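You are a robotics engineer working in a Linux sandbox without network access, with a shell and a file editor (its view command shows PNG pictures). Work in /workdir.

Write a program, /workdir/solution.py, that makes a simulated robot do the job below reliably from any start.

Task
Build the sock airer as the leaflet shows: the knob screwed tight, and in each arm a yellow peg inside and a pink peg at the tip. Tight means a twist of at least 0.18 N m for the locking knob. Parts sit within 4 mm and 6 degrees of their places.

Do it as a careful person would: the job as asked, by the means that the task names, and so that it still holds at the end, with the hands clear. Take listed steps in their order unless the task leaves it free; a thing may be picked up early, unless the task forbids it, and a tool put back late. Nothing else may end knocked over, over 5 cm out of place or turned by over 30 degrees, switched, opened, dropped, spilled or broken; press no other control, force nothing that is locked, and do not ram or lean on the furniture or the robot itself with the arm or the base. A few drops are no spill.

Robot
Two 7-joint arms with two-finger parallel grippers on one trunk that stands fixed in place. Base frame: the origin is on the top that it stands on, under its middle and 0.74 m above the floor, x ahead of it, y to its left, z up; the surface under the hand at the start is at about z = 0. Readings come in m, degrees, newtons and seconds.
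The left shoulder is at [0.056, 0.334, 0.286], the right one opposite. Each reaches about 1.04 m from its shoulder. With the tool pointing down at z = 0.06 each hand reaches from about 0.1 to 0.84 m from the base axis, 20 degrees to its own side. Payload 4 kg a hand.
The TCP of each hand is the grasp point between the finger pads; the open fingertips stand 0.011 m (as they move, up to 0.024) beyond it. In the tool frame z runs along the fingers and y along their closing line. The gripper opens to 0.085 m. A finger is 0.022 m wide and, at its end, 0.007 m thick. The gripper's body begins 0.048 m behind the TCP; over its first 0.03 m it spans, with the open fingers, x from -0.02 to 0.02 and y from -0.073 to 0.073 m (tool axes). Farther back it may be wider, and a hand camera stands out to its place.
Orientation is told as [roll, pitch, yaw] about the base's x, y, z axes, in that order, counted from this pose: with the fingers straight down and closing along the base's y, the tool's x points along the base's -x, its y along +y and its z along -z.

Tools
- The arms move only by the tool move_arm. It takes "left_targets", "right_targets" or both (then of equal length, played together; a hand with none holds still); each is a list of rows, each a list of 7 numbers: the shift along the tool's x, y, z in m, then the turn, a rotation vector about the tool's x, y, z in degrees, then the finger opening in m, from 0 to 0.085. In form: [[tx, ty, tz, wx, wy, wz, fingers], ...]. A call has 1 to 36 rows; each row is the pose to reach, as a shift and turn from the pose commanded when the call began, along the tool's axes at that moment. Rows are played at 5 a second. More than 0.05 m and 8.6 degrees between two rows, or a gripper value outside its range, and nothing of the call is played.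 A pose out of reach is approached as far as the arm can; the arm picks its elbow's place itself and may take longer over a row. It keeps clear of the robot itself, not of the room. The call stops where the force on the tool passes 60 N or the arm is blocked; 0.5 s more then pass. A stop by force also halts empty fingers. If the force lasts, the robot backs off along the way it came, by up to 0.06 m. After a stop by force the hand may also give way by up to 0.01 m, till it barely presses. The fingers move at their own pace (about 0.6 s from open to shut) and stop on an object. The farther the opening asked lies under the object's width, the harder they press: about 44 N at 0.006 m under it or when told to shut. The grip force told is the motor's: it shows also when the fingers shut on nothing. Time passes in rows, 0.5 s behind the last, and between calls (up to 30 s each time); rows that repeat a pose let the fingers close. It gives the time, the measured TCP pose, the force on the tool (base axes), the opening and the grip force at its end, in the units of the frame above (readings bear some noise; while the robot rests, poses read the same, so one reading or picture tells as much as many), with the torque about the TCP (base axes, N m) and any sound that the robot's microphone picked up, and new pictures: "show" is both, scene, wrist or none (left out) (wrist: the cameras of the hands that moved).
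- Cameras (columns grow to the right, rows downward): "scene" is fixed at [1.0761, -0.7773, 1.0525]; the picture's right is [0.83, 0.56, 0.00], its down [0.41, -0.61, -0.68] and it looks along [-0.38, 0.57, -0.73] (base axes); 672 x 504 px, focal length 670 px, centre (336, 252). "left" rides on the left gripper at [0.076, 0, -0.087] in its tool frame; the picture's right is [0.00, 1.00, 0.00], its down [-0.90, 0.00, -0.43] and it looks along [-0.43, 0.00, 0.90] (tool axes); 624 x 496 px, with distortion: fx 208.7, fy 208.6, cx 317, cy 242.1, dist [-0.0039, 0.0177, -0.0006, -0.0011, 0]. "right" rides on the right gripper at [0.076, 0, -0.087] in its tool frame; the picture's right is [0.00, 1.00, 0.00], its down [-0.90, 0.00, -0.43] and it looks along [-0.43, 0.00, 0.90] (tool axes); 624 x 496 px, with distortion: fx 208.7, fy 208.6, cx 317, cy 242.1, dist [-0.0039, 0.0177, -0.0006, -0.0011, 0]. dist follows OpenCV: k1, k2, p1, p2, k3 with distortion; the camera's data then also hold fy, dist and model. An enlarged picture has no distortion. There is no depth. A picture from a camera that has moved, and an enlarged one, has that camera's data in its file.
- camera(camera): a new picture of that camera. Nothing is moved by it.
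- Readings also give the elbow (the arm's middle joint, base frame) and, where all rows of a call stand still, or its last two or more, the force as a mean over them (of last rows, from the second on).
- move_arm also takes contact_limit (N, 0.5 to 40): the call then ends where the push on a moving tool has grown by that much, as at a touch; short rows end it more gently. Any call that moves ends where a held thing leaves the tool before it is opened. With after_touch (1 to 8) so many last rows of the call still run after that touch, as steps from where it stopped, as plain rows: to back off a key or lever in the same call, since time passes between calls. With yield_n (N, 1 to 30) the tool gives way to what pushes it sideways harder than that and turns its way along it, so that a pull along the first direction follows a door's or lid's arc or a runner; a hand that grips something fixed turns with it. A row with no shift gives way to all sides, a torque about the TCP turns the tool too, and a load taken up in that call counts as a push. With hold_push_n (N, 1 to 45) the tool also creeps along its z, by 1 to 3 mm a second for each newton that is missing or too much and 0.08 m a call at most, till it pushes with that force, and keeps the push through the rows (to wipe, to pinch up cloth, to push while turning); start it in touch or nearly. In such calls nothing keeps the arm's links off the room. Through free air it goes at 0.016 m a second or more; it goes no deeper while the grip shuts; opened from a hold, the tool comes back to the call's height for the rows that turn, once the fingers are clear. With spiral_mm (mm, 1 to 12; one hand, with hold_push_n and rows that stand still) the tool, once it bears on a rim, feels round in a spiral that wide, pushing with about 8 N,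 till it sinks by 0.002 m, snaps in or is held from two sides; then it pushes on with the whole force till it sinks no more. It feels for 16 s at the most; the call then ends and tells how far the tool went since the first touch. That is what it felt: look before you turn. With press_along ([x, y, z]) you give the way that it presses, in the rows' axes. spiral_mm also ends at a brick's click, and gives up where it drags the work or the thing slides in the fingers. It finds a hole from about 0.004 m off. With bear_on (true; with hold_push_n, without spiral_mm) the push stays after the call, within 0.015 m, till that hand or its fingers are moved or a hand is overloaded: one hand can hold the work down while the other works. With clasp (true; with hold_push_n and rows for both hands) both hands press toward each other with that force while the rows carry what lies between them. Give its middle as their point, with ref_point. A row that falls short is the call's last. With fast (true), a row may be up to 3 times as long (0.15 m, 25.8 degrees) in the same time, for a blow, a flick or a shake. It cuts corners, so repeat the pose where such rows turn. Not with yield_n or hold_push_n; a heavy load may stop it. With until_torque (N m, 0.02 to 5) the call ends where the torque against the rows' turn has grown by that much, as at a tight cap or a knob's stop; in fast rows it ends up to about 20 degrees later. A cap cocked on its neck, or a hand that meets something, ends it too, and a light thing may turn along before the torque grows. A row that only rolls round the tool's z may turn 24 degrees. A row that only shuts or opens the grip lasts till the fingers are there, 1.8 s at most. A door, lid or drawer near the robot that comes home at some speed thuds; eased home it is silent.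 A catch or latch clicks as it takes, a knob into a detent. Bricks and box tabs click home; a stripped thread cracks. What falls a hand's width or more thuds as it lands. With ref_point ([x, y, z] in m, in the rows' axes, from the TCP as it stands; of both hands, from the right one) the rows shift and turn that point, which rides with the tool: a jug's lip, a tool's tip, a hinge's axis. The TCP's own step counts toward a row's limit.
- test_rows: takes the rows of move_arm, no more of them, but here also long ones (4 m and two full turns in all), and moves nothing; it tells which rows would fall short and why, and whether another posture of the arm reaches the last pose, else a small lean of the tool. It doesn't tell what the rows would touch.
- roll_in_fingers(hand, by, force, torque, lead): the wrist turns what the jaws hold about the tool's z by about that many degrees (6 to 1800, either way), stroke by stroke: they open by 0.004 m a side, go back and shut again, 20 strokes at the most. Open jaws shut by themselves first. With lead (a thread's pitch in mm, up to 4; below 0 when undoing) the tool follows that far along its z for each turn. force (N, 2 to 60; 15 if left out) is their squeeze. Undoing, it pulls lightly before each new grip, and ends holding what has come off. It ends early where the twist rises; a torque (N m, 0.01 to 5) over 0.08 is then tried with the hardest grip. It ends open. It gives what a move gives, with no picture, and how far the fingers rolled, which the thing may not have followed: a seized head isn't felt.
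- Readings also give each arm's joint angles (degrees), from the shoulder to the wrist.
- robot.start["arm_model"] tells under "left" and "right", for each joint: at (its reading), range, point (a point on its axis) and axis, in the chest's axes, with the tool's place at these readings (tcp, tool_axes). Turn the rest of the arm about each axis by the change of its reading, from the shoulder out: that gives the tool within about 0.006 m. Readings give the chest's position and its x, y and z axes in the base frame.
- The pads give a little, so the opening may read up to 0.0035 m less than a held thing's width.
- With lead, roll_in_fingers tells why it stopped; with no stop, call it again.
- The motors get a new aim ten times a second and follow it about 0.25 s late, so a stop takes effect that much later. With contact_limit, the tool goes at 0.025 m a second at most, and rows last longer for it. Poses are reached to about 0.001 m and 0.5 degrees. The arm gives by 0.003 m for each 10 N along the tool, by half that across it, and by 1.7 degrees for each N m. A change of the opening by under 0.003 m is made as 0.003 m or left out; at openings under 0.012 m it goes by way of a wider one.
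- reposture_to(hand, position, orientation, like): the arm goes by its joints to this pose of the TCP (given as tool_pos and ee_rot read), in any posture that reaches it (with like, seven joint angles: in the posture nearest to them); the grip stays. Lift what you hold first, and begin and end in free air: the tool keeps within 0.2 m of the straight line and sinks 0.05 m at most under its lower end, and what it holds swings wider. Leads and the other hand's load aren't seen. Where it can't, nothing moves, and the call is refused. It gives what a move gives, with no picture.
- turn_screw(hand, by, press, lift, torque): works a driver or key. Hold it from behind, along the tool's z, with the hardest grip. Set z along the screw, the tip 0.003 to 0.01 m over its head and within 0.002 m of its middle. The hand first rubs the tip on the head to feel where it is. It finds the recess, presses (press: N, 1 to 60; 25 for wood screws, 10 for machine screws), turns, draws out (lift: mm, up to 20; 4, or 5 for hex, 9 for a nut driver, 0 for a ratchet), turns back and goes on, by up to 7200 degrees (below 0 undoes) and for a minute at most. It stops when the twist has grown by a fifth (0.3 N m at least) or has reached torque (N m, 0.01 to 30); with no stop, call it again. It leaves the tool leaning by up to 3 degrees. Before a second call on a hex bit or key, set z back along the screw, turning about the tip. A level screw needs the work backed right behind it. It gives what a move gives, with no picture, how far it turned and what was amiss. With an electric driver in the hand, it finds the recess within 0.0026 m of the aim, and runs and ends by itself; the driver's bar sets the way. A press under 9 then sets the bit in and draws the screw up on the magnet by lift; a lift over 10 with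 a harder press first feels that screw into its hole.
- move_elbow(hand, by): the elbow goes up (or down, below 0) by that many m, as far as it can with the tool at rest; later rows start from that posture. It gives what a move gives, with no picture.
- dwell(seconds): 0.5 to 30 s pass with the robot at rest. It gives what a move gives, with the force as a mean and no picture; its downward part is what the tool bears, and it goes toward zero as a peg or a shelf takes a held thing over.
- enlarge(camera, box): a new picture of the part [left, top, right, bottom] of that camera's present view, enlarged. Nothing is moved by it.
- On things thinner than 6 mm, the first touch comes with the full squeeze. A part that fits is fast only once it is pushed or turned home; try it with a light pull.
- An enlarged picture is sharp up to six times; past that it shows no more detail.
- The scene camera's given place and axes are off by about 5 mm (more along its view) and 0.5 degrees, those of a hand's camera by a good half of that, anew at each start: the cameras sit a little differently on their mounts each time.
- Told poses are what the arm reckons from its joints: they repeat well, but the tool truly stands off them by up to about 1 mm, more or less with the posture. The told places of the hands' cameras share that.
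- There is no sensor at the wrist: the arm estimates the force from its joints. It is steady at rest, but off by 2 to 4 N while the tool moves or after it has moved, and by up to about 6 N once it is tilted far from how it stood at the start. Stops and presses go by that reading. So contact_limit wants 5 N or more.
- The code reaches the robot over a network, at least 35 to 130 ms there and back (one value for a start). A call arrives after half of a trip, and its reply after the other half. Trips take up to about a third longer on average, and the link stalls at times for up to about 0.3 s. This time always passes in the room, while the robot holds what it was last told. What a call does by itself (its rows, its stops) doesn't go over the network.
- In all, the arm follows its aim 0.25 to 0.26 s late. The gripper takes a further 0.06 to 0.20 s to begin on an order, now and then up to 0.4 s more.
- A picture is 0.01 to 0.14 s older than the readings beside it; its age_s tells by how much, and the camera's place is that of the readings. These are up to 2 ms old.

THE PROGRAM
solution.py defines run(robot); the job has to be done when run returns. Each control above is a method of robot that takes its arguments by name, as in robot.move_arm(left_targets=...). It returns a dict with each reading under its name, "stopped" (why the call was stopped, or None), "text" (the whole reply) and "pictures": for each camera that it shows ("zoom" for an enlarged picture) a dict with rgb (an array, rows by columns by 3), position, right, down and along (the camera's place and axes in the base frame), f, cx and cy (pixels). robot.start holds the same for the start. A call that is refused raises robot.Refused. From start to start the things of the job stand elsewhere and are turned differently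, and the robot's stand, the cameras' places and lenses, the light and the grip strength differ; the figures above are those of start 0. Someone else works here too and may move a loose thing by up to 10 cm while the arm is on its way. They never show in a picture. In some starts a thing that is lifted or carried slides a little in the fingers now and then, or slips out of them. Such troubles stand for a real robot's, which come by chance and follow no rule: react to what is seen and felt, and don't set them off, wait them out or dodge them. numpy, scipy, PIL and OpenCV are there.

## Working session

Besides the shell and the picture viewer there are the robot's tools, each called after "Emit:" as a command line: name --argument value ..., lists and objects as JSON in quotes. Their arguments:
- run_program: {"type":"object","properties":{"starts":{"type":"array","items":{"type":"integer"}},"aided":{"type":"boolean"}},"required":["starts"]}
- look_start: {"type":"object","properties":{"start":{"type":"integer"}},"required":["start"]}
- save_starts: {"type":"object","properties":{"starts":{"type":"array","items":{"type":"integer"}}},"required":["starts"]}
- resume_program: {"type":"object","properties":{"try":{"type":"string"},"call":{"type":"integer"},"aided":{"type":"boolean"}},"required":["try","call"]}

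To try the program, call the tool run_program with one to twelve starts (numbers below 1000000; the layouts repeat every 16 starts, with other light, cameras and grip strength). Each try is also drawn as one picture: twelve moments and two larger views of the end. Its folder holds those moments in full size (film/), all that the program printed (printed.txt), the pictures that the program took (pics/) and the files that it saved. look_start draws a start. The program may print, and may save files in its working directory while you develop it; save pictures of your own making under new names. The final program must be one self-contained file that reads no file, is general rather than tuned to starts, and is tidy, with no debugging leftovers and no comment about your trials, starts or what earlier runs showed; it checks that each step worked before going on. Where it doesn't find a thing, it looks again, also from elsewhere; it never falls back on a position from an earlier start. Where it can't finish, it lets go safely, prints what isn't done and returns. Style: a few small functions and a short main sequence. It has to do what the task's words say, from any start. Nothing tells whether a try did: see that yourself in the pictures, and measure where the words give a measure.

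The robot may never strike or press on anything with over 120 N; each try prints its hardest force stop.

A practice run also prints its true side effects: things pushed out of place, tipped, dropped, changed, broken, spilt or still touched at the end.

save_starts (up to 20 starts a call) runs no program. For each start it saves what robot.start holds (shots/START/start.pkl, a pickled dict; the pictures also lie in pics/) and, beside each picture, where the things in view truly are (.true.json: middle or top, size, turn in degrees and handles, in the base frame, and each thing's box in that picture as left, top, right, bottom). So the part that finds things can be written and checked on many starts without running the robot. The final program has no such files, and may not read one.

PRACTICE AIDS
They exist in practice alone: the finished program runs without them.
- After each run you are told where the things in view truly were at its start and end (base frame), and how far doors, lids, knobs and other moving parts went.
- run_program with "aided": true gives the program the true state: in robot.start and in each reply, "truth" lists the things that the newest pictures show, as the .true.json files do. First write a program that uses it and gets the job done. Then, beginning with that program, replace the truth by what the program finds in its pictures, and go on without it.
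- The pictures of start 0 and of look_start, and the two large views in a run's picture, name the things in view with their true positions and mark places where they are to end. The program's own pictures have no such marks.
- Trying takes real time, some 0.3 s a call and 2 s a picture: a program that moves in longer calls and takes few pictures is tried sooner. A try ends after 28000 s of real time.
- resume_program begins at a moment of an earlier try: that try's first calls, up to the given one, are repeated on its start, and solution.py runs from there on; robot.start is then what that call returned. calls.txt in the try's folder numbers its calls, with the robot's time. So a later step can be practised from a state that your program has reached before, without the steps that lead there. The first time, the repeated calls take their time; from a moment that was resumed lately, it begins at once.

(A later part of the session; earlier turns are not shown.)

```bash
cd /workdir && cat src/40_hand.py src/45_parts.py
```

```text
# ---------------------------------------------------------------- hands

OPEN = 85
CAMERA = pose((0.076, 0, -0.087), np.c_[Y, unit([-0.903, 0, -0.43]), unit([-0.43, 0, 0.903])])


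class Trouble(Exception):
    """A step did not go as planned."""


def back(T, distance):
    """The tool pose drawn back along the fingers."""
    return shifted(T, -distance * T[:3, 2])


def straight(A, B, step=0.045):
    """Rows on the straight way from pose A to pose B, without A."""
    length, angle = gap(A, B)
    count = max(1, int(np.ceil(max(length / step, angle / 8.2))))
    return [nudged(A, difference(B, A) * k / count) for k in range(1, count + 1)]


def swings(A, B):
    """Two ways from pose A to pose B that turn about the vertical, one each way round."""
    D = B[:3, :3] @ A[:3, :3].T
    yaw = np.degrees(np.arctan2(D[1, 0] - D[0, 1], D[0, 0] + D[1, 1]))
    rest = difference(pose(B[:3, 3], turn(Z, -yaw) @ B[:3, :3]), A)
    for angle in np.radians([yaw, yaw - np.copysign(360, yaw)]):
        count = 1 + int(max(np.linalg.norm(rest[:3]) / 0.04, np.hypot(angle, np.linalg.norm(rest[3:])) / 0.135))
        yield [nudged(nudged(A, rest * s), np.r_[0, 0, 0, 0, 0, angle * s]) for s in np.linspace(0, 1, count + 1)]


class Hand:
    """One arm with its gripper and its camera. Openings are in mm."""

    def __init__(self, robot, readings, side):
        self.robot, self.readings, self.side = robot, readings, side
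        self.kinematics, self.lens = Kinematics(robot.start, side), robot.start["pictures"][side]
        self.column = Body(COLUMN, pose(self.kinematics.shoulder * [1, 1, 0]))
        self.mount, self.calibrated, self.asked, self.other = np.eye(4), False, OPEN, None
        self.held, self.hold = None, None

    def call(self, control, **arguments):
        reply = getattr(self.robot, control)(**arguments)
        self.readings.update(reply)
        if self.held:
            self.held.T = self.T @ self.hold
        return reply

    def read(self, name):
        return np.array(self.readings[f"{self.side}_{name}"], float)

    @property
    def T(self):
        return pose(self.read("tool_pos"), Rotation.from_euler("xyz", self.read("ee_rot"), True).as_matrix() @ DOWN)

    @property
    def opening(self):
        return int(np.clip(round(float(self.read("opening")) / MM), 0, OPEN))

    @property
    def force(self):
        return self.read("wrist_force")

    def limbs(self, q):
        """The forearm and the upper arm in a posture."""
        joints = self.kinematics.forward(q[None])[1][0]
        shoulder, elbow, wrist = self.kinematics.shoulder, joints[3], joints[5]
        return [Body(FOREARM, pointing(elbow, wrist - elbow)), Body(UPPER_ARM, pointing(shoulder, elbow - shoulder))]

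    @property
    def bodies(self):
        return [Body(gripper(self.opening), self.T), *self.limbs(self.read("joint angles")), self.column]

    def lookout(self, inward=-30, pitch=0):
        """A high pose ahead of the shoulder, turned toward the other hand by so many degrees."""
        ahead = turn(Z, inward if self.side == "right" else -inward)
        return pose(self.column.T[:3, 3] + ahead @ [0.42 + pitch / 500, 0, 0.36], ahead @ turn(Z, 180) @ DOWN @ turn(Y, pitch))

    @cached_property
    def parked_bodies(self):
        return [Body(gripper(OPEN), self.lookout()), *self.limbs(self.postures([self.lookout()])[0]), self.column]

    def take(self, part):
        """From now on the part rides with the tool, where it is now."""
        self.held, self.hold = part, inverse(self.T) @ part.T

    def play(self, poses, opening=None, **options):
        """Moves through the poses; gives the reason if the robot stopped on the way."""
        self.asked = self.asked if opening is None else min(opening, OPEN)
        for first in range(0, len(poses), 36):
            rows = [[*map(float, np.r_[D[:3, 3], np.degrees(rotvec(D[:3, :3]))]), self.asked * MM]
                    for D in inverse(self.T) @ np.array(poses[first:first + 36])]
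            stopped = self.call("move_arm", **{f"{self.side}_targets": rows}, **options)["stopped"]
            if self.held and self.opening < 4:
                raise Trouble("the part slipped out of the fingers")
            if stopped:
                return stopped
        return None

    def line(self, T, step=0.045, **options):
        return self.play(straight(self.T, T, step), **options)

    def trim(self, T):
        """Goes to a pose nearby and takes out the small error that a move leaves."""
        for _ in range(3):
            length, angle = gap(T, self.T)
            if length < 0.35 * MM and angle < 0.3:
                break
            self.line(T)

    def fingers(self, opening):
        self.play([self.T], opening)

    def postures(self, poses):
        """Postures that reach the first pose and go on to the others, the easiest first."""
        swivels = np.array([0.0, -20, 20, -40, 40, -65, 65])
        T = np.repeat(poses[0][None], len(swivels), axis=0)
        first = q = self.kinematics.solve(T, swivels)
        margin = self.kinematics.margin(q, T)
        for following in poses[1:]:
            q = self.kinematics.settle(q, T := np.repeat(following[None], len(q), axis=0), 4)
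            margin = np.minimum(margin, self.kinematics.margin(q, T))
        return [first[i] for i in np.argsort(np.abs(swivels) / 4 - np.minimum(margin, 20)) if margin[i] > 5]

    def room(self, T, q, obstacles, limit):
        """How far the arm and what it holds keep from the obstacles in a pose and posture."""
        moving = [Body(gripper(max(self.opening, self.asked)), T)] + ([self.held.at(T @ self.hold)] if self.held else [])
        return min(*(clearance(body, [*obstacles, self.column], limit) for body in moving),
                   *(clearance(body, obstacles, limit) for body in self.limbs(q)))

    def routes(self, goal):
        """Rows to the goal, over the things on the table or else direct, with the wrist kept in reach."""
        start, stretch = self.T, self.kinematics.stretch
        ends = stretch(np.array([start, goal]))
        for lead, height in itertools.product((0, 0.1), (0.23, 0.32, 0.42, 0.0)):
            first, last = (back(T, lead * (T[2, 3] < 0.2)) for T in (start, goal))
            for swing in swings(*(shifted(T, Z * max(0, height - T[2, 3])) for T in (first, last))):
                way = [start]
                for T in (first, *self.kinematics.within(np.array(swing), min(0.3, *ends), max(0.69, *ends)), last):
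                    if min(np.dot(gap(T, end), (1, MM)) for end in (way[-1], goal)) > 0.002:
                        way.append(T)
                yield [T for A, B in zip(way, [*way[1:], goal]) for T in straight(A, B)]

    def route(self, goal, obstacles, onward):
        """The first route on which the joints stay in range and nothing is touched, or None."""
        begin = self.read("joint angles")
        allowed = self.room(self.T, begin, obstacles, 0.012)
        for rows in self.routes(goal):
            poses = rows + [T for A, B in zip([goal, *onward], onward) for T in straight(A, B)]
            postures = [begin]
            for T in poses:
                postures.append(self.kinematics.settle(postures[-1][None], T[None], 2)[0])
            margins = self.kinematics.margin(np.array(postures), np.array([self.T, *poses]))
            if margins[1:].min() < min(3, margins[0] - 1) or np.abs(np.diff(postures, axis=0)).max() > 30:
                continue
            least = min(allowed, self.room(goal, postures[len(rows)], obstacles, 0.012)) - 0.002
            if all(self.room(T, q, obstacles, 0.012) > max(least, min(0, allowed - 0.002)) for T, q in zip(rows, postures[1:])):
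                return rows
        return None

    def travel(self, goal, things, opening=None, onward=()):
        """Goes to a pose in free air, in a posture from which the onward poses can be reached."""
        obstacles = [thing for thing in things if thing is not self.held] + self.other.bodies
        self.asked = self.asked if opening is None or self.held else min(opening, OPEN)
        rows = self.route(goal, obstacles, onward)
        if rows is None:
            self.change_posture(goal, obstacles, onward)
            rows = self.route(goal, obstacles, onward)
        if rows is None or self.play(rows) or gap(self.T, goal)[0] > 0.005:
            raise Trouble(f"the {self.side} hand found no way to its goal")

    def change_posture(self, goal, obstacles, onward):
        """Goes by the joints, high over the table, to a posture that suits the goal."""
        def high(T):
            return self.kinematics.within(shifted(T, Z * max(0, 0.36 - T[2, 3]))[None], 0.33, 0.66)[0]

        self.play(self.route(high(self.T), obstacles, ()) or [])
        above = high(goal)
        for q in self.postures([above, goal, *onward]):
            if self.room(above, q, obstacles, 0.02) > 0.015:
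                try:
                    self.call("reposture_to", hand=self.side, position=above[:3, 3].tolist(), like=q.tolist(),
                              orientation=Rotation.from_matrix(above[:3, :3] @ DOWN).as_euler("xyz", True).tolist())
                    return
                except self.robot.Refused:
                    continue

    def look(self, point=None, radius=1.0):
        """A picture of the surroundings of a point, or of all that the camera sees."""
        x, y, depth = Z if point is None else apply(inverse(self.T @ CAMERA @ self.mount), point)
        size, scale = np.array(self.lens["rgb"].shape[1::-1]), self.lens["f"] / max(depth, 0.02)
        half = size / size[1] * np.clip(np.inf if point is None else radius * scale, size[1] / 12, size[1] / 2)
        centre = np.clip([x * scale + self.lens["cx"], y * scale + self.lens["cy"]], half, size - half)
        reply = self.call("enlarge", camera=self.side, box=[int(v) for v in np.r_[centre - half, centre + half]])
        return View(reply["pictures"]["zoom"], self.mount, self.bodies[:1] + self.other.bodies)

    def vantages(self, point, distance, things, pitches=(0, -25, 20, -45)):
        """Tool poses from which the camera sees a point clear of the fingers, the handiest first."""
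        poses = []
        for yaw, pitch in itertools.product(range(0, 360, 30), pitches):
            R = turn(Z, yaw) @ DOWN @ turn(Y, pitch)
            poses.append(pose(point - R @ (distance * unit([-0.2, 0, 1]) + CAMERA[:3, 3]), R))
        poses = np.array(poses)
        cost = self.kinematics.strain(poses) + [gap(T, self.T)[1] / 60 for T in poses]
        obstacles = [thing for thing in things if thing not in (self.held, self.other.held)] + self.other.parked_bodies
        for i in np.argsort(cost)[:np.isfinite(cost).sum()]:
            if any(self.room(poses[i], q, obstacles, 0.02) > 0.015 for q in self.postures([poses[i]])[:2]):
                yield poses[i]
# ---------------------------------------------------------------- parts, their grips and their seats

Grasp = namedtuple("Grasp", "T width cost family")
Offset = namedtuple("Offset", "aside above angle spin")
Site = namedtuple("Site", "centre across up half_across half_up width cost")


class Kind:
    """One kind of part, with lengths in mm.

    Spins are the turns that leave it the same. Entry is how far it goes into its seat, and shorts are how far
    from home the hand may leave it. From there it is driven home with the fingertips at a point and an opening.
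    """

    def __init__(self, name, solid, colour, count, spins, sites, entry, shorts, drive):
        self.name, self.solid, self.colour, self.count, self.sites = name, solid, colour, count, sites
        self.spins = [upright((0, 0, 0), 360 * k / spins) for k in range(spins)]
        self.entry, self.shorts, self.drive = entry * MM, np.array(shorts) * MM, drive

    @cached_property
    def grasps(self):
        """Tool poses in the part's frame: all round each pair of faces, with the pads at several depths."""
        result = []
        for number, site in enumerate(self.sites):
            face = np.array([a * site.half_across * site.across + b * site.half_up * site.up
                             for a, b in itertools.product(np.linspace(-0.9, 0.9, 10), repeat=2)])
            closing = np.cross(site.across, site.up)
            for angle, y in itertools.product(range(0, 360, 15), (1, -1)):
                z = turn(closing, angle) @ -site.up
                R = np.c_[np.cross(y * closing, z), y * closing, z]
                for aside, depth in itertools.product((0, -7, 7), (-1, 1.5, 3.5, 5.5, 8, 12)):
                    covered = np.mean((np.abs(face @ R[:, 0] - aside) < 11) & (face @ z < depth))
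                    tcp = (site.centre + R @ [aside, 0, depth - fingertip(site.width)]) * MM
                    if covered > 0.28:
                        cost = site.cost + 4 * (1 - covered) ** 2 + 0.1 * abs(aside) + 0.02 * abs(depth - 5.5)
                        result.append(Grasp(pose(tcp, R), round(site.width), cost, (number, angle, y)))
        return result

    @cached_property
    def grasp_table(self):
        return np.array([g.T for g in self.grasps]), np.array([g.cost for g in self.grasps])


def around(count, z, half_across, half_up, width, cost=0.0):
    """Gripping sites across a part's upright axis, in evenly spread directions."""
    return [Site(Z * z, turn(Z, 180 * k / count) @ Y, Z, half_across, half_up, width, cost) for k in range(count)]


PEG_SITES = [Site(Z * 7.5, X, Z, 9.5, 6.5, 12, 0), Site(Z * 7.5, Y, Z, 5, 6.5, 21, 0.2),
             Site(Z * -16, X, Z, 6.5, 8, 8, 0.6), Site(Z * -16, Y, Z, 4, 8, 13, 0.6), Site(Z * -9, X, Y, 3.5, 2.7, 48, 4)]
ARM_SITES = [*(Site(X * x + Z * 5, X, Z, 11, 5, width, cost)
               for x, width, cost in ((8, 16, 1.5), (47, 19, 0), (68, 19, 0.8), (90, 19, 1.6))),
             *(Site(X * x + Z * 5, X, Y, 11, 9, 10, cost) for x, cost in ((22, 0.4), (47, 0), (70, 0.3), (94, 0.6))),
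             *(Site(X * x + Z * 5, X, turn(X, roll) @ Z, 11, 1.5, 21.5, 4) for x in (47, 68) for roll in (-28, 28)),
             *around(2, -11, 5, 7, 10, 1.5)]
KNOB_SITES = around(6, 15, 3, 7, 33) + around(6, 2, 3, 2, 54, 1.5)

HUBS = Kind("hub", HUB, "blue", 1, 6, around(3, 17, 8, 9, 61.5), 25.8, [0], ((0, 0, 26), 20))
ARMS = Kind("arm", ARM, None, 6, 1, ARM_SITES, 21, [0], ((6, 0, 10), 0))
KNOBS = Kind("locking knob", KNOB, "blue", 1, 12, KNOB_SITES, 13.8, [7.8], ((0, 0, 12), 48))
YELLOW_PEGS = Kind("yellow peg", PEG, "yellow", 6, 2, PEG_SITES, 33, [0, 9], ((0, 0, 15), 0))
PINK_PEGS = Kind("pink peg", PEG, "pink", 6, 2, PEG_SITES, 33, [0, 9], ((0, 0, 15), 0))
KINDS = [HUBS, ARMS, KNOBS, YELLOW_PEGS, PINK_PEGS]


class Part(Body):
    def __init__(self, kind, T):
        super().__init__(kind.solid, T, kind.colour)
        self.kind, self.mishaps = kind, 0


class Seat:
    """A place for a part on the body that takes it: a position in mm and a turn, in that body's frame."""

    def __init__(self, kind, holder, position, yaw=0.0):
        self.kind, self.holder, self.part, self.home = kind, holder, None, False
        self.place = upright((0, 0, 0), yaw) @ pose(np.array(position) * MM)

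    @property
    def T(self):
        return self.holder.T @ self.place

    def offset(self, T):
        """How a part at a pose stands to the seat: metres aside, metres above, degrees turned, and the nearest spin."""
        spin = min(self.kind.spins, key=lambda spin: gap(T, self.T @ spin)[1])
        shift = T[:3, 3] - self.T[:3, 3]
        return Offset(np.linalg.norm(shift[:2]), shift[2], tilt_of(T) if self.kind is KNOBS else gap(T, self.T @ spin)[1], spin)
```

```bash
cd /workdir && cat src/50_search.py src/60_plan.py
```

```text
# ---------------------------------------------------------------- searching pictures for things

def outline(corners, step, closed=True):
    """For each side of a counter-clockwise polygon in mm: points along it, and the way that it faces."""
    corners = np.array(corners, float)[:, :2]
    return [(np.linspace(a, b, 2 * int(np.ceil(np.linalg.norm(b - a) / step)) + 1)[1::2] * MM,
             np.degrees(np.arctan2(a[0] - b[0], b[1] - a[1])))
            for a, b in zip(corners, np.roll(corners, -1, axis=0)[:None if closed else -1])]


class Chart:
    """The views laid flat at one height: for 24 directions, how surely the tone falls that way in each cell."""

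    def __init__(self, views, blocking, z, centre, half, cell, slack):
        x, y = (np.arange(c - h, c + h, cell) for c, h in zip(centre, half))
        self.cell, self.grid = cell, np.stack(np.broadcast_arrays(x[:, None], y, z), axis=2)
        total, weight = np.zeros((24, len(x), len(y)), np.float32), np.full((len(x), len(y)), 1e-3, np.float32)
        for view in views:
            uv = view.project(self.grid)
            free = view.shows(uv) * (1 - sample(view.cover([*view.hands, *blocking], 0.004).astype(np.float32), uv))
            free *= unit(view.eye - self.grid)[..., 2] ** 3
            tone = sample(view.tone, uv)
            fall = -cv2.Sobel(tone, -1, 0, 1) / 8, -cv2.Sobel(tone, -1, 1, 0) / 8
            size = np.hypot(*fall) + 1e-6
            sure = size ** 2 / (size ** 2 + 0.05 ** 2)
            for k, angle in enumerate(np.radians(np.arange(0, 360, 15), dtype=np.float32)):
                aligned = ramp((fall[0] * np.cos(angle) + fall[1] * np.sin(angle)) / size, 0.88, 0.97)
                total[k] += free * cv2.dilate(sure * aligned, np.ones((slack, slack)))
            weight += free
        self.edges = total / weight

    def matches(self, sides, yaws, apart, count):
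        """The places and turns at which an outline fits best, as (score, pose)."""
        pad = int(max(np.linalg.norm(points, axis=1).max() for points, _ in sides) / self.cell) + 2
        edges, (rows, columns) = np.pad(self.edges, ((0, 0), (pad, pad), (pad, pad))), self.edges.shape[1:]
        best, turned = np.zeros((2, rows, columns), np.float32)
        for yaw in yaws:
            score = 0
            for points, facing in sides:
                layer = edges[round((facing + yaw) / 15) % 24]
                cells = np.rint(points @ turn(Z, yaw)[:2, :2].T / self.cell).astype(int) + pad
                score = score + np.sqrt(sum(layer[i:i + rows, j:j + columns] for i, j in cells) / len(cells))
            turned[score > best] = yaw
            best = np.maximum(best, score)
        smooth, found = cv2.GaussianBlur(best, (0, 0), 1.2), []
        for _ in range(count):
            at = np.unravel_index(smooth.argmax(), smooth.shape)
            found.append((best[at] / len(sides), upright(self.grid[at] * [1, 1, 0], turned[at])))
            smooth[np.linalg.norm(self.grid - self.grid[at], axis=2) < apart] = 0
        return found


Fixture = namedtuple("Fixture", "solid sides yaws flips")
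FIXTURES = {
    "leaflet": Fixture(LEAFLET, outline([(-20, -212), (0, -210), (0, -70), (0, 70), (0, 210), (-20, 212)], 16, False),
                       range(-100, 101, 2), [0]),
    "stand": Fixture(STAND, outline(lathe((80, 0)), 30), [0], [0]),
    "peg tray": Fixture(PEG_TRAY, outline(rect(-138.5, 138.5, 113.5, 0), 25), range(0, 180, 2), [0, 180]),
    "arm tray": Fixture(ARM_TRAY, outline(rect(-148.5, 148.5, 98.5, 0), 25), range(0, 180, 2), [0, 180]),
}


def standing(mm, degrees):
    """Stiffness of the prior on a thing that stands on the table."""
    return spring((mm, mm, 0.3), (0.1, 0.1, degrees))


def find_fixture(fixture, chart, views, others):
    """The best fit of a fixture among the places where the chart shows its outline."""
    starts = [T @ upright((0, 0, 0), flip) for _, T in chart.matches(fixture.sides, fixture.yaws, 0.03, 3)
              for flip in fixture.flips]
    return best_fit(Body(fixture.solid, starts[0]), starts, views, others, standing(10, 5), 6.0)


BAR_SIDES = outline([(-56, -8), (0, -8), (56, -8), (56, 8), (0, 8), (-56, 8)], 8)
UPRIGHT = np.array([turn(Z, yaw) for yaw in range(0, 180, 4)])
ATTITUDES = np.array([turn(Z, yaw) @ turn(Y, pitch) @ turn(Z, roll) for pitch in range(0, 181, 15)
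                      for yaw in range(0, 360 if pitch % 180 else 1, 15) for roll in range(0, 180, 15)])


def blobs(view, colour, known):
    """The patches of a colour that no known body explains, each as its pixels, with their area in mm2."""
    bridge = np.ones((1 + 2 * round(0.002 * view.f),) * 2)
    mask = (cv2.morphologyEx(view.tint(colour), cv2.MORPH_CLOSE, bridge) > 0.5) & ~view.cover([*view.hands, *known], 0.002)
    labels, _ = ndimage.label(mask)
    patches = [np.c_[x, y] for y, x in ndimage.value_indices(labels, ignore_value=0).values()]
    return [(uv, len(uv) / view.pixels_per_mm(view.ground(uv.mean(axis=0), 0.03)) ** 2) for uv in patches]


def sightings(kind, view, known, centre):
    """Rough poses at which a wide view may show a part of this kind, the likeliest first."""
    if kind.colour:
        least, most = (25, 2500) if kind.solid is PEG else (500, 12000)
        spots = [view.ground(uv.mean(axis=0), 0.03) for uv, area in blobs(view, kind.colour, known) if least < area < most]
        spots = sorted(spots, key=lambda spot: np.linalg.norm(spot - centre))
        return [pose(spot) for spot in spots if np.linalg.norm(spot - centre) < 0.35]
    chart = Chart([view], known, 0.025, centre[:2], (0.3, 0.3), 0.0025, 5)
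    return [shifted(T, Z * 0.025) for score, T in chart.matches(BAR_SIDES, range(0, 180, 3), 0.025, 10) if score > 0.6]


def along_ray(view, point, z):
    return view.ground(view.project(point), z)


def bar_guesses(view, rough, others):
    """Poses of an arm that is seen as a light bar: the best for either end first and for each face up."""
    lies = [*itertools.product((-30, 0, 30), (-25, 0, 25), [0.02]), (0, 0, 0.009), (0, 0, 0.033), (0, -12, 0.02), (0, 12, 0.02)]
    for end, face in itertools.product((0, 180), (0, 90, 180, 270)):
        slid = []
        for (roll, pitch, z), yaw in itertools.product(lies, (-4, 0, 4)):
            R = rough[:3, :3] @ turn(Z, end + yaw) @ turn(Y, pitch) @ turn(X, face + roll)
            slid += slide(Body(ARM, pose(along_ray(view, rough[:3, 3], z), R) @ pose((-0.0504, 0, -0.005))), view, others, 12.5)
        yield from (found.T for found in sorted(slid, key=lambda found: -found.evidence)[:3])


def patch_at(view, colour, point, others):
    """The pixels of the patch of a colour that lies at a point."""
    patches = [uv for uv, area in blobs(view, colour, [body for body in others if body.colour == colour]) if area > 20]
    return min(patches, key=lambda uv: np.linalg.norm(uv - view.project(point), axis=1).min() - 0.1 * np.sqrt(len(uv)),
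               default=np.zeros((0, 2)))


def patch_guesses(kind, view, patch, attitudes, count):
    """Poses of a part, in some of the given attitudes, whose outline would be like that of a patch."""
    sight = pointing(view.eye, view.rays(patch.mean(axis=0)))
    angles = np.radians(np.arange(0, 360, 15))
    ways = np.c_[np.cos(angles), np.sin(angles)]
    rays = view.rays(patch) @ sight[:3, :3]
    seen = ((rays[:, :2] / rays[:, 2:]) @ ways.T).max(axis=0)
    corners = kind.solid.corners[ConvexHull(kind.solid.corners).vertices] - kind.solid.middle
    turned = corners @ attitudes.transpose(0, 2, 1)
    model = (turned @ (sight[:3, :2] @ ways.T)).max(axis=1)
    resting = (0.004 - turned[..., 2].min(axis=1) - view.eye[2]) / sight[2, 2]
    distance = np.minimum(model.mean(axis=1) / seen.mean(), resting + 0.004)
    misfit = seen * distance[:, None] - model
    shift = misfit @ ways / (len(ways) / 2)
    misfit = np.sqrt(np.mean((misfit - shift @ ways.T) ** 2, axis=1)) + 0.01 * np.abs(resting - distance)
    for _ in range(count):
        i = misfit.argmin()
        yield pose(apply(sight, np.r_[shift[i], distance[i]]), attitudes[i]) @ pose(-kind.solid.middle)
        for spin in kind.spins:
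            misfit[np.einsum("nij,ij->n", attitudes, attitudes[i] @ spin[:3, :3]) > 1 + 2 * np.cos(np.radians(22))] = np.inf


def resting_fit(part, view, others):
    """Fits a loose part, and again at the distance from the camera at which it rests on what lies beneath."""
    part = part.at(fit(part, [view], others, spring((4, 4, 8), 12, view.T[:3, :3]), 2.0).T)
    ray = unit(part.middle - view.eye) * MM
    depth = min(range(-9, 10), key=lambda d: abs(clearance(part.at(shifted(part.T, d * ray)), others, 0.01)) / MM + 0.3 * abs(d))
    return fit(part.at(shifted(part.T, depth * ray)), [view], others, spring((4, 4, 1), 6, view.T[:3, :3]), 1.5)


def slot_fits(peg, view, others):
    """The fit of a peg in the slot of the peg holder that it is seen at, if there is one."""
    head = along_ray(view, peg.T[:3, 3], (HOLDER_TOP + 8) * MM)
    slots = [tray.T @ upright(np.r_[slot, HOLDER_TOP] * MM, 90) for tray in others if tray.solid is PEG_TRAY for slot in SLOTS]
    return [refit(peg.at(T), view, others, spring((3, 3, 0.3), (1, 1, 5)), 5)
            for T in slots if np.linalg.norm(head - apply(T, Z * 0.008)) < 0.01]


def identify(kind, view, rough, others, likely=None):
    """The best fit of a part of this kind to what an enlarged view shows at a rough place or a likely pose."""
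    def covered(found):
        return np.mean(hidden(view.ground(patch[::7], -0.02), view.eye, [part.at(found.T)], 0.7 * MM)) if kind.colour else 1

    def worth(found):
        return found.evidence * covered(found) ** 3 * (1.3 if tilt_of(found.T) < 6 else 1)

    def resting(starts):
        fits = (resting_fit(part.at(T), view, others) for T in starts)
        return [found for found in fits if clearance(part.at(found.T), others, 0) > -0.005
                and (kind.colour or found.seen > 140 and found.weakest > 0.42)]

    part = Part(kind, rough)
    patch = patch_at(view, kind.colour, rough[:3, 3], others) if kind.colour else None
    if kind.colour and not len(patch):
        return Fit(rough)
    for found in slot_fits(part, view, others) if kind.solid is PEG else ():
        if found.score > 0.42 and covered(found) > 0.9:
            return found
    fits = [] if likely is None else resting([refit(part.at(likely), view, others, spring(4, 5), 6).T])
    if not any(found.score > 0.82 and covered(found) > 0.9 for found in fits):
        fits += resting([*patch_guesses(kind, view, patch, UPRIGHT, 2), *patch_guesses(kind, view, patch, ATTITUDES, 12)]
                        if kind.colour else bar_guesses(view, rough, others))
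    return max(fits, key=worth, default=Fit(rough))
# ---------------------------------------------------------------- planning grips

HOVER, TIGHTEST, ROOMY = 0.06, 0.7 * MM, 4 * MM
Fingers = namedtuple("Fingers", "cost opening")
Pickup = namedtuple("Pickup", "cost part hand grasp opening away")
Delivery = namedtuple("Delivery", "cost seat spin opening short")
Handover = namedtuple("Handover", "cost grasp opening release place")


def cheapest(bounds, option_at):
    """The cheapest option that holds up, given an array of lower bounds on the options' costs."""
    best = None
    for flat in np.argsort(bounds, axis=None):
        index = np.unravel_index(flat, bounds.shape)
        if bounds[index] >= (best.cost if best else np.inf):
            break
        option = option_at(*index)
        if option and (best is None or option.cost < best.cost):
            best = option
    return best


@lru_cache(maxsize=None)
def sound(kind, index):
    """Whether in one of a kind's grasps nothing but the pads touches the part."""
    grasp = kind.grasps[index]
    return clearance(Body(gripper(grasp.width + 2), pose(Z) @ grasp.T), [Body(kind.solid, pose(Z))], MM) > 0.2 * MM


def finger_room(T, width, part, others, spares=(14, 9, 5)):
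    """The opening at which the fingers best get to a grip on a part and away again, if there is one."""
    def least(opening, bodies, distances):
        return min(clearance(Body(gripper(min(opening, OPEN)), back(T, d)), bodies, ROOMY) for d in distances)

    shut, way, options = least(width, others, [0]), (0, 0.008, 0.018, 0.035, HOVER), []
    for spare in spares if shut > TIGHTEST else ():
        room = min(shut, least(width + spare, others, way))
        if room > TIGHTEST and least(width + spare, [part], way[1:4]) > TIGHTEST:
            options.append(Fingers(3 * ramp(-room, -ROOMY, -TIGHTEST) + ramp(-spare, -14, -5) ** 2 * 2, width + spare))
            if room == shut:
                break
    return min(options, default=None)


def way_out(T, width, part, others):
    """The poses by which a gripped part comes free: aside if something lies on it, up, and back. None if it is stuck."""
    hold, loose = inverse(T) @ part.T, [body for body in others if isinstance(body, Part)]
    touching = clearance(part, loose, ROOMY)
    for aside in (T, *(shifted(T, turn(Z, way) @ (0.016, 0, 0.0015)) for way in range(0, 360, 45) if touching < ROOMY)):
        if aside is not T and clearance(part.at(aside @ hold), others, ROOMY) < 0.5 * MM:
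            continue
        for rise in (0.04, 0.012):
            rising = [shifted(aside, Z * rise * share) for share in (0.15, 0.4, 1)]
            drawing = [back(rising[-1], HOVER * share) for share in (0.15, 0.4, 1)]
            if (all(clearance(part.at(P @ hold), loose, 0) > min(0, touching) - 0.5 * MM for P in rising)
                    and all(clearance(part.at(P @ hold), others, ROOMY) > TIGHTEST for P in drawing)
                    and all(clearance(Body(gripper(width), P), others, ROOMY) > TIGHTEST for P in [aside, *rising, *drawing])):
                return [aside, rising[-1], drawing[-1]]
    return None


def limbs_clear(hand, poses, others):
    """The limbs in the first posture that goes through the poses and keeps them off the others, or None."""
    others = [body for body in others if body is not hand.column]
    for q in hand.postures(poses)[:3]:
        limbs = hand.limbs(q)
        if all(clearance(limb, others, 0.02) > 0.015 for limb in limbs):
            return limbs
    return None


def turning_cost(T, poses):
    """A small cost for how far the tool has to turn from a pose to each of some others."""
    return np.arccos(np.clip((np.einsum("ij,nij->n", T[:3, :3], poses[:, :3, :3]) - 1) / 2, -1, 1)) / 6


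def failure_cost(T, poses):
    """A cost for gripping near a pose at which a grip has failed, and more for gripping in the same way."""
    distance = np.linalg.norm(poses[:, :3, 3] - T[:3, 3], axis=1)
    alike = (poses[:, :3, 2] @ T[:3, 2] > 0.98) & (np.abs(poses[:, :3, 1] @ T[:3, 1]) > 0.95)
    return 1.0 * (distance < 0.03) + 3.0 * (alike & (distance < 0.015))


class Planner:
    """Chooses how parts of one kind get from where they lie to the free seats, the farthest seat first."""

    def __init__(self, room, kind):
        self.room, self.kind = room, kind
        source = np.mean([part.middle for part in room.lying(kind)] or [room.stand.middle], axis=0)
        shoulder = min((hand.kinematics.shoulder for hand in room.hands), key=lambda s: np.linalg.norm(s - source))
        seats = sorted(room.free_seats(kind), key=lambda seat: -np.linalg.norm(seat.T[:3, 3] - shoulder))
        self.targets = [(seat, spin, 0.8 * rank) for rank, seat in enumerate(seats) for spin in kind.spins]
        self.deliveries = {}

    def obstacles(self, hand, part):
        return [*self.room.besides(part), *hand.other.parked_bodies, hand.column]

    def delivery_bounds(self, hand, grips):
        """For tool poses in the part's frame, a lower bound on the cost of bringing it to each target."""
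        return np.array([hand.kinematics.strain(seat.T @ spin @ grips) + rank for seat, spin, rank in self.targets]).T

    def delivery_to(self, hand, part, grip, width, seat, spin, cost=0.0):
        """How a part held in a grip goes into a seat: all the way or, a peg, nearly so."""
        others = self.obstacles(hand, part)
        for short in self.kind.shorts:
            placed = part.at(shifted(seat.T @ spin, Z * short))
            T = placed.T @ grip
            fingers = finger_room(T, width, placed, others)
            if (fingers and all(clearance(Body(gripper(width), shifted(T, Z * z)), others, ROOMY) > TIGHTEST for z in (0.015, 0.035))
                    and limbs_clear(hand, [shifted(T, Z * 0.07), T, back(T, HOVER)], others)):
                return Delivery(cost + fingers.cost + 300 * (short - self.kind.shorts[0]), seat, spin, fingers.opening, short)
        return None

    def delivery(self, hand, part, grip, width):
        """The best way into any seat for a part held in a grip, if there is one."""
        bounds = self.delivery_bounds(hand, grip[None])[0]
        return cheapest(bounds, lambda i: self.delivery_to(hand, part, grip, width, *self.targets[i][:2], bounds[i]))

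    def grasp_delivery(self, hand, part, index):
        if (hand, index) not in self.deliveries:
            grasp = self.kind.grasps[index]
            self.deliveries[hand, index] = self.delivery(hand, part, grasp.T, grasp.width)
        return self.deliveries[hand, index]

    def meeting(self, giver, part, given, taken):
        """A pose of the part high over the table at which both hands reach their grips on it."""
        apart = unit(taken[:3, 2] - given[:3, 2])
        between = unit(np.cross(apart, np.cross(taken[:3, 2] + given[:3, 2] + 0.01 * given[:3, 0], apart)))
        across = Y * np.sign(giver.kinematics.shoulder[1])
        R = np.c_[across, -Z, np.cross(across, -Z)] @ np.array([apart, between, np.cross(apart, between)])
        things = self.room.besides(part)
        for pitch, x, yaw, z in itertools.product((0, -30, 30, -60, 60), (0.5, 0.42), (0, -25, 25), (0.27, 0.36)):
            place = pose((x, 0, z), turn(Z, yaw) @ turn(Y, pitch) @ R) @ pose(-(given[:3, 3] + taken[:3, 3]) / 2)
            bodies = []
            for hand, T in ((giver, place @ given), (giver.other, place @ taken)):
                limbs = limbs_clear(hand, [back(T, HOVER), T], things + bodies)
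                if limbs is None or clearance(Body(gripper(OPEN), T), things, 0.04) < 0.03:
                    break
                bodies += [*limbs, Body(gripper(OPEN), T)]
            else:
                return place
        return None

    def handover(self, giver, part, given, width):
        """How the other hand takes over a part that is held in a grip, in a way that suits a seat."""
        def option_at(index):
            grasp, aloft = self.kind.grasps[index], part.at(pose(Z))
            G, T = aloft.T @ given, aloft.T @ grasp.T
            taking = sound(self.kind, index) and finger_room(T, grasp.width, aloft, [Body(gripper(width), G)], (20, 14))
            giving = taking and finger_room(G, width, aloft, [Body(gripper(grasp.width), T)], (14, 9))
            delivery = giving and self.grasp_delivery(giver.other, part, index)
            place = self.meeting(giver, part, given, grasp.T) if delivery else None
            if place is not None:
                return Handover(grasp.cost + taking.cost + giving.cost + delivery.cost, grasp, taking.opening, giving.opening, place)
            return None

        grips, costs = self.kind.grasp_table
        bounds = costs + self.delivery_bounds(giver.other, grips).min(axis=1)
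        crowded = (grips[:, :3, 2] @ given[:3, 2] > 0.6) | (np.linalg.norm(grips[:, :3, 3] - given[:3, 3], axis=1) < 0.02)
        bounds[crowded] = np.inf
        bounds[bounds > np.sort(bounds)[min(250, len(bounds) - 1)]] = np.inf
        return cheapest(bounds + 0.7, option_at)

    def pickup(self, parts, stay=None):
        """The best grip on any of the parts; stay is a hand that hovers over one and should go on from there."""
        grips, costs = self.kind.grasp_table
        hands = self.room.hands
        reaching = np.array([[costs + hand.kinematics.strain(part.T @ grips) + 0.5 * (hand is not self.room.busy)
                              + turning_cost(hand.T, part.T @ grips) * (40 if hand is stay else 1) + 4 * (stay is hand.other)
                              + sum(failure_cost(T, part.T @ grips) for T in self.room.failed_grips)
                              for hand in hands] for part in parts])

        @lru_cache(maxsize=None)
        def lifting(p, h, g):
            part, hand, grasp = parts[p], hands[h], self.kind.grasps[g]
            T, others = part.T @ grasp.T, self.obstacles(hand, part)
            fingers = sound(self.kind, g) and finger_room(T, grasp.width, part, others)
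            away = fingers and way_out(T, grasp.width, part, others)
            if away and limbs_clear(hand, [back(T, HOVER), T, away[-1]], others):
                return Pickup(reaching[p, h, g] + fingers.cost, part, hand, grasp, fingers.opening, away)
            return None

        def direct(p, h, g):
            onward = lifting(p, h, g) and self.grasp_delivery(hands[h], parts[p], g)
            return onward and lifting(p, h, g)._replace(cost=lifting(p, h, g).cost + onward.cost)

        def passed(p, h, g):
            grasp = self.kind.grasps[g]
            if not lifting(p, h, g) or (p, h, grasp.family) in tried:
                return None
            tried.add((p, h, grasp.family))
            onward = self.handover(hands[h], parts[p], grasp.T, grasp.width)
            return onward and lifting(p, h, g)._replace(cost=lifting(p, h, g).cost + onward.cost + 4)

        tried = set()
        best = cheapest(reaching + [self.delivery_bounds(hand, grips).min(axis=1) for hand in hands], direct)
        if best is None or best.cost > 9:
            bounds = reaching + 7
            other = cheapest(np.where(bounds < (best.cost if best else np.inf), bounds, np.inf), passed)
            best = min(filter(None, (best, other)), key=lambda option: option.cost, default=None)
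        return best
```

```bash
cd /workdir && cat src/70_room.py
```

```text
# ---------------------------------------------------------------- what stands where

HOME = 2.2 * MM
TRAYS = {"arm tray": [ARMS], "peg tray": [HUBS, KNOBS, YELLOW_PEGS, PINK_PEGS]}


def credible(body, found):
    return found.score > (0.42 if body.solid is PEG else 0.55) and found.seen > 35


class Room:
    """The hands, and the things on the table as they were last seen."""

    def __init__(self, robot):
        readings = dict(robot.start)
        self.hands = left, right = Hand(robot, readings, "left"), Hand(robot, readings, "right")
        left.other, right.other, self.busy = right, left, left
        self.fixtures, self.loose, self.seats = {}, [], []
        self.leads, self.failed_grips, self.surveys, self.stale = [], [], 0, True

    @property
    def stand(self):
        return self.fixtures["stand"]

    @property
    def things(self):
        return [*self.fixtures.values(), *self.loose, *self.seated(*KINDS)]

    def besides(self, *bodies):
        return [thing for thing in self.things if thing not in bodies]

    def lying(self, kind):
        return [part for part in self.loose if part.kind is kind]

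    def seated(self, *kinds):
        return [seat.part for seat in self.seats if seat.kind in kinds and seat.part]

    def doubted(self, part):
        return sum(np.linalg.norm(T[:3, 3] - part.middle) < 0.03 for T in self.failed_grips) > 1

    def unseen(self, kind):
        """How many parts of a kind are neither on the airer nor known to lie somewhere."""
        return kind.count - len(self.seated(kind)) - sum(not self.doubted(part) for part in self.lying(kind))

    def unfinished(self, kind):
        return kind.count - sum(seat.home for seat in self.seats if seat.kind is kind)

    def free_seats(self, kind):
        return [seat for seat in self.seats if seat.kind is kind and not seat.part]

    def add_seats(self, kind):
        """Notes the seats that the parts fitted so far offer to a kind."""
        if kind is HUBS or kind is KNOBS:
            self.seats.append(Seat(kind, self.stand, (0, 0, COLLAR_TOP + (HUB_HEIGHT + BAR_HEIGHT) * (kind is KNOBS))))
        elif kind is ARMS:
            self.seats += [Seat(kind, *self.seated(HUBS), (SOCKET_RADIUS, 0, HUB_HEIGHT), 60 * k) for k in range(6)]
        else:
            hole = INNER_HOLE if kind is YELLOW_PEGS else OUTER_HOLE
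            self.seats += [Seat(kind, arm, (hole, 0, BAR_HEIGHT)) for arm in self.seated(ARMS)]

    def move(self, body, T):
        """Gives a body of the airer a new place and heading; what sits on it goes along."""
        T = levelled(T, body.T[2, 3])
        for seat in self.seats:
            if seat.holder is body and seat.part:
                self.move(seat.part, T @ inverse(body.T) @ seat.part.T)
        body.T = T

    def park(self, hand):
        if gap(hand.T, hand.lookout())[0] > 0.01:
            hand.travel(hand.lookout(), self.things)

    def go(self, hand, T, opening=None, onward=()):
        """Takes one hand to a pose, with the other out of its way."""
        self.park(hand.other)
        self.busy = hand
        hand.travel(T, self.things, opening, onward)

    def view_from(self, point, distance, choice=0, **options):
        """Brings a camera near a point, from another side for each choice, and gives its hand."""
        def handiness(hand):
            return bool(hand.held), abs(np.linalg.norm(hand.kinematics.shoulder - point) - 0.5)

        for hand in sorted(self.hands, key=handiness):
            vantages = list(itertools.islice(hand.vantages(point, distance, self.things, **options), 3 * choice + 1))
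            if vantages:
                self.go(hand, vantages[-1], OPEN)
                return hand
        raise Trouble("no camera gets there")


def find_fixtures(room):
    """Looks over the whole table with both hands for the leaflet, the stand and the trays."""
    views, found = [], {}
    for stops in (((0, 0), (35, 0), (35, 25)), ((-30, 0), (15, 25), (55, 0))):
        for hand, stop in itertools.product(room.hands, stops):
            room.go(hand, hand.lookout(*stop))
            views.append(hand.look())
        chart, found = Chart(views, (), 0.008, (0.45, 0), (0.48, 0.76), 0.004, 3), {}
        for name, fixture in FIXTURES.items():
            best = find_fixture(fixture, chart, views, [*found.values(), *room.seated(*KINDS)])
            if best.score > 0.35:
                found[name] = Body(fixture.solid, levelled(best.T, 0))
        if len(found) == len(FIXTURES):
            break
    moved = {name: body for name, body in found.items()
             if name not in room.fixtures or gap(body.T, room.fixtures[name].T)[0] > 0.008}
    if "stand" in moved and "stand" in room.fixtures:
        follow_stand(room, moved.pop("stand").T[:3, 3])
    room.fixtures.update(moved)
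    if "stand" not in room.fixtures:
        raise Trouble("the stand is not to be seen")


def follow_stand(room, position):
    """Moves the airer to where its stand is now seen, and measures how it has turned."""
    def evidence(yaw):
        motion = room.stand.T @ upright((0, 0, 0), yaw) @ inverse(room.stand.T)
        return sum(found.evidence for part in room.seated(HUBS, ARMS) for found in slide(part.at(motion @ part.T), view, (), 2.5))

    room.move(room.stand, pose(position, room.stand.T[:3, :3]))
    top = apply(room.stand.T, Z * 0.13)
    view = room.view_from(top, 0.26).look(top, 0.14)
    room.move(room.stand, refit(room.stand, view, room.seated(*KINDS), standing(5, 0.1), 8).T)
    room.move(room.stand, room.stand.T @ upright((0, 0, 0), max(sorted(range(-30, 30), key=abs), key=evidence)))


def measure_hexagon(room, views):
    """Turns the bare stand as its hexagon shows in the views."""
    T = room.stand.T
    starts = [T @ upright((0, 0, 0), yaw) for yaw in range(-30, 30, 10)]
    found = best_fit(Body(HEXAGON, T), starts, views, [Body(STUD, T), *room.loose], standing(1, 10), 1.0)
    if found.score > 0.5:
        room.move(room.stand, upright(T[:3, 3], yaw_of(found.T)))


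def calibrate_camera(room, hand):
    """Measures the stand from three sides, and with it how the hand's camera sits."""
    point, views, sides = apply(room.stand.T, Z * 0.125), [], []
    for apart in (0, 100, 100, 50, 50):
        vantages = (T for T in hand.vantages(point, 0.2, room.things) if all(gap(T, B)[1] > apart for B in sides))
        if len(sides) < 3 and (T := next(vantages, None)) is not None:
            room.go(hand, T)
            sides.append(T)
            views.append(hand.look(point, 0.06))
    if not views:
        raise Trouble("no camera gets to the stand")
    mount, T = calibrate(room.stand, views, spring((10, 10, 0.2), 0.05))
    if fit(room.stand.at(T), views, (), standing(0.1, 0.1), 0.4).score < 0.55:
        raise Trouble("the stand is not where it was")
    hand.mount, hand.calibrated = mount, True
    room.move(room.stand, T)
    measure_hexagon(room, views)


def explore(room, point, kinds, choice):
    """Looks at the table round a point and notes the parts of these kinds that are not yet known."""
    hand = room.view_from(point, 0.36, choice)
    wide = hand.look()
    for tray in (room.fixtures[name] for name in TRAYS if name in room.fixtures):
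        if np.linalg.norm(tray.middle - point) < 0.15:
            found = refit(tray, hand.look(tray.middle, 0.16), room.besides(tray), standing(5, 2), 8)
            tray.T = levelled(found.T, 0) if found.score > 0.35 else tray.T
    for kind in kinds:
        known = [body for body in room.things if body.solid is LEAFLET or getattr(body, "kind", None) is kind]
        for rough in sightings(kind, wide, known, point) if room.unseen(kind) > 0 else ():
            if room.unseen(kind) > 0:
                found = identify(kind, hand.look(rough[:3, 3], kind.solid.radius + 0.018), rough, room.things)
                part = Part(kind, found.T)
                if credible(part, found) and clearance(part, room.loose, 0) > -0.004:
                    room.loose.append(part)


def get_bearings(room):
    """Finds the fixtures, and at first also how the cameras sit."""
    room.stale = True
    find_fixtures(room)
    for hand in room.hands[::-1]:
        if not hand.calibrated:
            calibrate_camera(room, hand)


def survey(room, kind):
    """Finds the loose parts anew: in the trays, where they were last seen and, till one of a kind is found, all over."""
    leads, room.leads = room.leads + [part.middle for part in room.loose], []
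    room.loose, choice, room.surveys, room.stale = [], room.surveys % 3, room.surveys + 1, False
    grid = np.array([(x, y, 0) for x in (0.22, 0.45, 0.68) for y in (-0.5, -0.25, 0, 0.25, 0.5)])
    grid = sorted(grid, key=lambda point: np.linalg.norm(point - [*leads, room.stand.middle][0]))
    places = [(room.fixtures[name].middle, kinds, False) for name, kinds in TRAYS.items() if name in room.fixtures]
    places += [(point * [1, 1, 0], KINDS, False) for point in leads] + [(point, [kind], True) for point in grid]
    visited = []
    for point, kinds, afield in places:
        kinds = [other for other in kinds if room.unseen(other) > 0
                 and not any(other in seen and np.linalg.norm(point - there) < 0.1 for there, seen in visited)]
        if kinds and not (afield and room.unseen(kind) < room.unfinished(kind)):
            visited.append((point, kinds))
            with contextlib.suppress(Trouble):
                explore(room, point, kinds, choice)


def measure_loose(room, hand, part):
    """Looks at a lying part from close by."""
    view, others = hand.look(part.middle, part.solid.radius + 0.018), room.besides(part)
    found = identify(part.kind, view, upright(part.middle, yaw_of(part.T)), others, part.T)
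    if not credible(part, found) or clearance(part.at(found.T), [body for body in room.loose if body is not part], 0) < -0.004:
        raise Trouble(f"the {part.kind.name} is not where it was")
    part.T = found.T


def measure_held(room, hand, looking=None):
    """Looks how the part sits in a hand's fingers, with that hand's camera or another's."""
    part, R = hand.held, hand.T[:3, :3]
    view, others = (looking or hand).look(part.middle, part.solid.radius + 0.012), room.besides(part)
    found = refit(part, view, others, spring((2, 1.5, 2), (1.5, 3, 1.5), R), 4)
    if found.score < 0.7:
        turns = [turn(R[:, 1], angle) for angle in range(-42, 43, 6)] + [turn(part.T[:3, 0], angle) for angle in (-28, 28)]
        found = max(found, refit(part, view, others, spring((3, 1.5, 3), 3, R), 15, turns), key=lambda f: f.evidence - 3 * (f is not found))
    if not credible(part, found):
        raise Trouble(f"the {part.kind.name} is not seen well in the fingers")
    part.T = found.T
    hand.take(part)


def measure_seat(room, hand, seat):
    """Looks at the body that offers a seat; tells whether it was found about where it should be."""
    holder, before = seat.holder, seat.T[:3, 3]
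    view = hand.look(before + Z * seat.kind.entry * (holder is room.stand), 0.035 if holder is room.stand else 0.05)
    stiffness = spring((2, 2, 0.7), (0.5, 0.5, 0.1 if holder is room.stand else 2))
    found = refit(holder, view, room.besides(holder), stiffness, 6)
    if not credible(holder, found):
        return False
    T = upright(apply(found.T, seat.place[:3, 3]), yaw_of(found.T)) @ pose(-seat.place[:3, 3])
    room.move(room.stand, shifted(room.stand.T, apply(T, seat.place[:3, 3]) - before))
    room.move(holder, T)
    if seat.kind is HUBS and not seat.part:
        measure_hexagon(room, [view])
    return True


def inspect(room, hand, seat):
    """Looks how a part sits in its seat, if need be from other sides, and notes whether it is home."""
    part, seat.home = seat.part, False
    for choice in range(3):
        hand = room.view_from(seat.T[:3, 3], 0.2, choice - 1, pitches=(-25, -40)) if choice else hand
        measure_seat(room, hand, seat)
        view, others = hand.look(part.middle, part.solid.radius + 0.015), room.besides(part)
        home, fits = seat.T @ seat.offset(part.T).spin, []
        for height in (part.T[2, 3] - home[2, 3], *np.arange(0, seat.kind.entry, 0.011)):
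            fits.append(refit(part.at(shifted(home, Z * height)), view, others, spring((0.7, 0.7, 5), (2, 3, 3)), 6))
            if fits[-1].score > 0.75:
                break
        found = max(fits, key=lambda found: found.evidence)
        offset = seat.offset(found.T)
        if credible(part, found) and offset.aside < 0.004 and offset.above > -0.005:
            seat.home = offset.above < HOME and offset.angle < 8
            part.T = levelled(found.T, home[2, 3]) if seat.home else found.T
            return hand
    room.leads.append(part.middle)
    seat.part = None
    raise Trouble(f"the {part.kind.name} is not in its seat")


def review(room):
    """Looks down on the airer, notes how its arms stand and inspects every part that is not plainly there."""
    top = apply(room.stand.T, Z * 0.14)
    hand = room.view_from(top, 0.25)
    view, doubtful = hand.look(top, 0.135), []
    for seat in room.seats:
        if seat.part and seat.kind is not HUBS:
            turns = [turn(Z, angle) for angle in (-6, -3, 3, 6) if seat.kind is ARMS]
            found = refit(seat.part, view, room.besides(seat.part), spring((3, 3, 1), (1, 3, 3)), 9, turns)
            if not credible(seat.part, found):
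                doubtful.append(seat)
            elif seat.kind is ARMS:
                room.move(seat.part, found.T)
    for seat in doubtful:
        inspect(room, room.view_from(seat.T[:3, 3], 0.2, pitches=(-25, -40)), seat)
```

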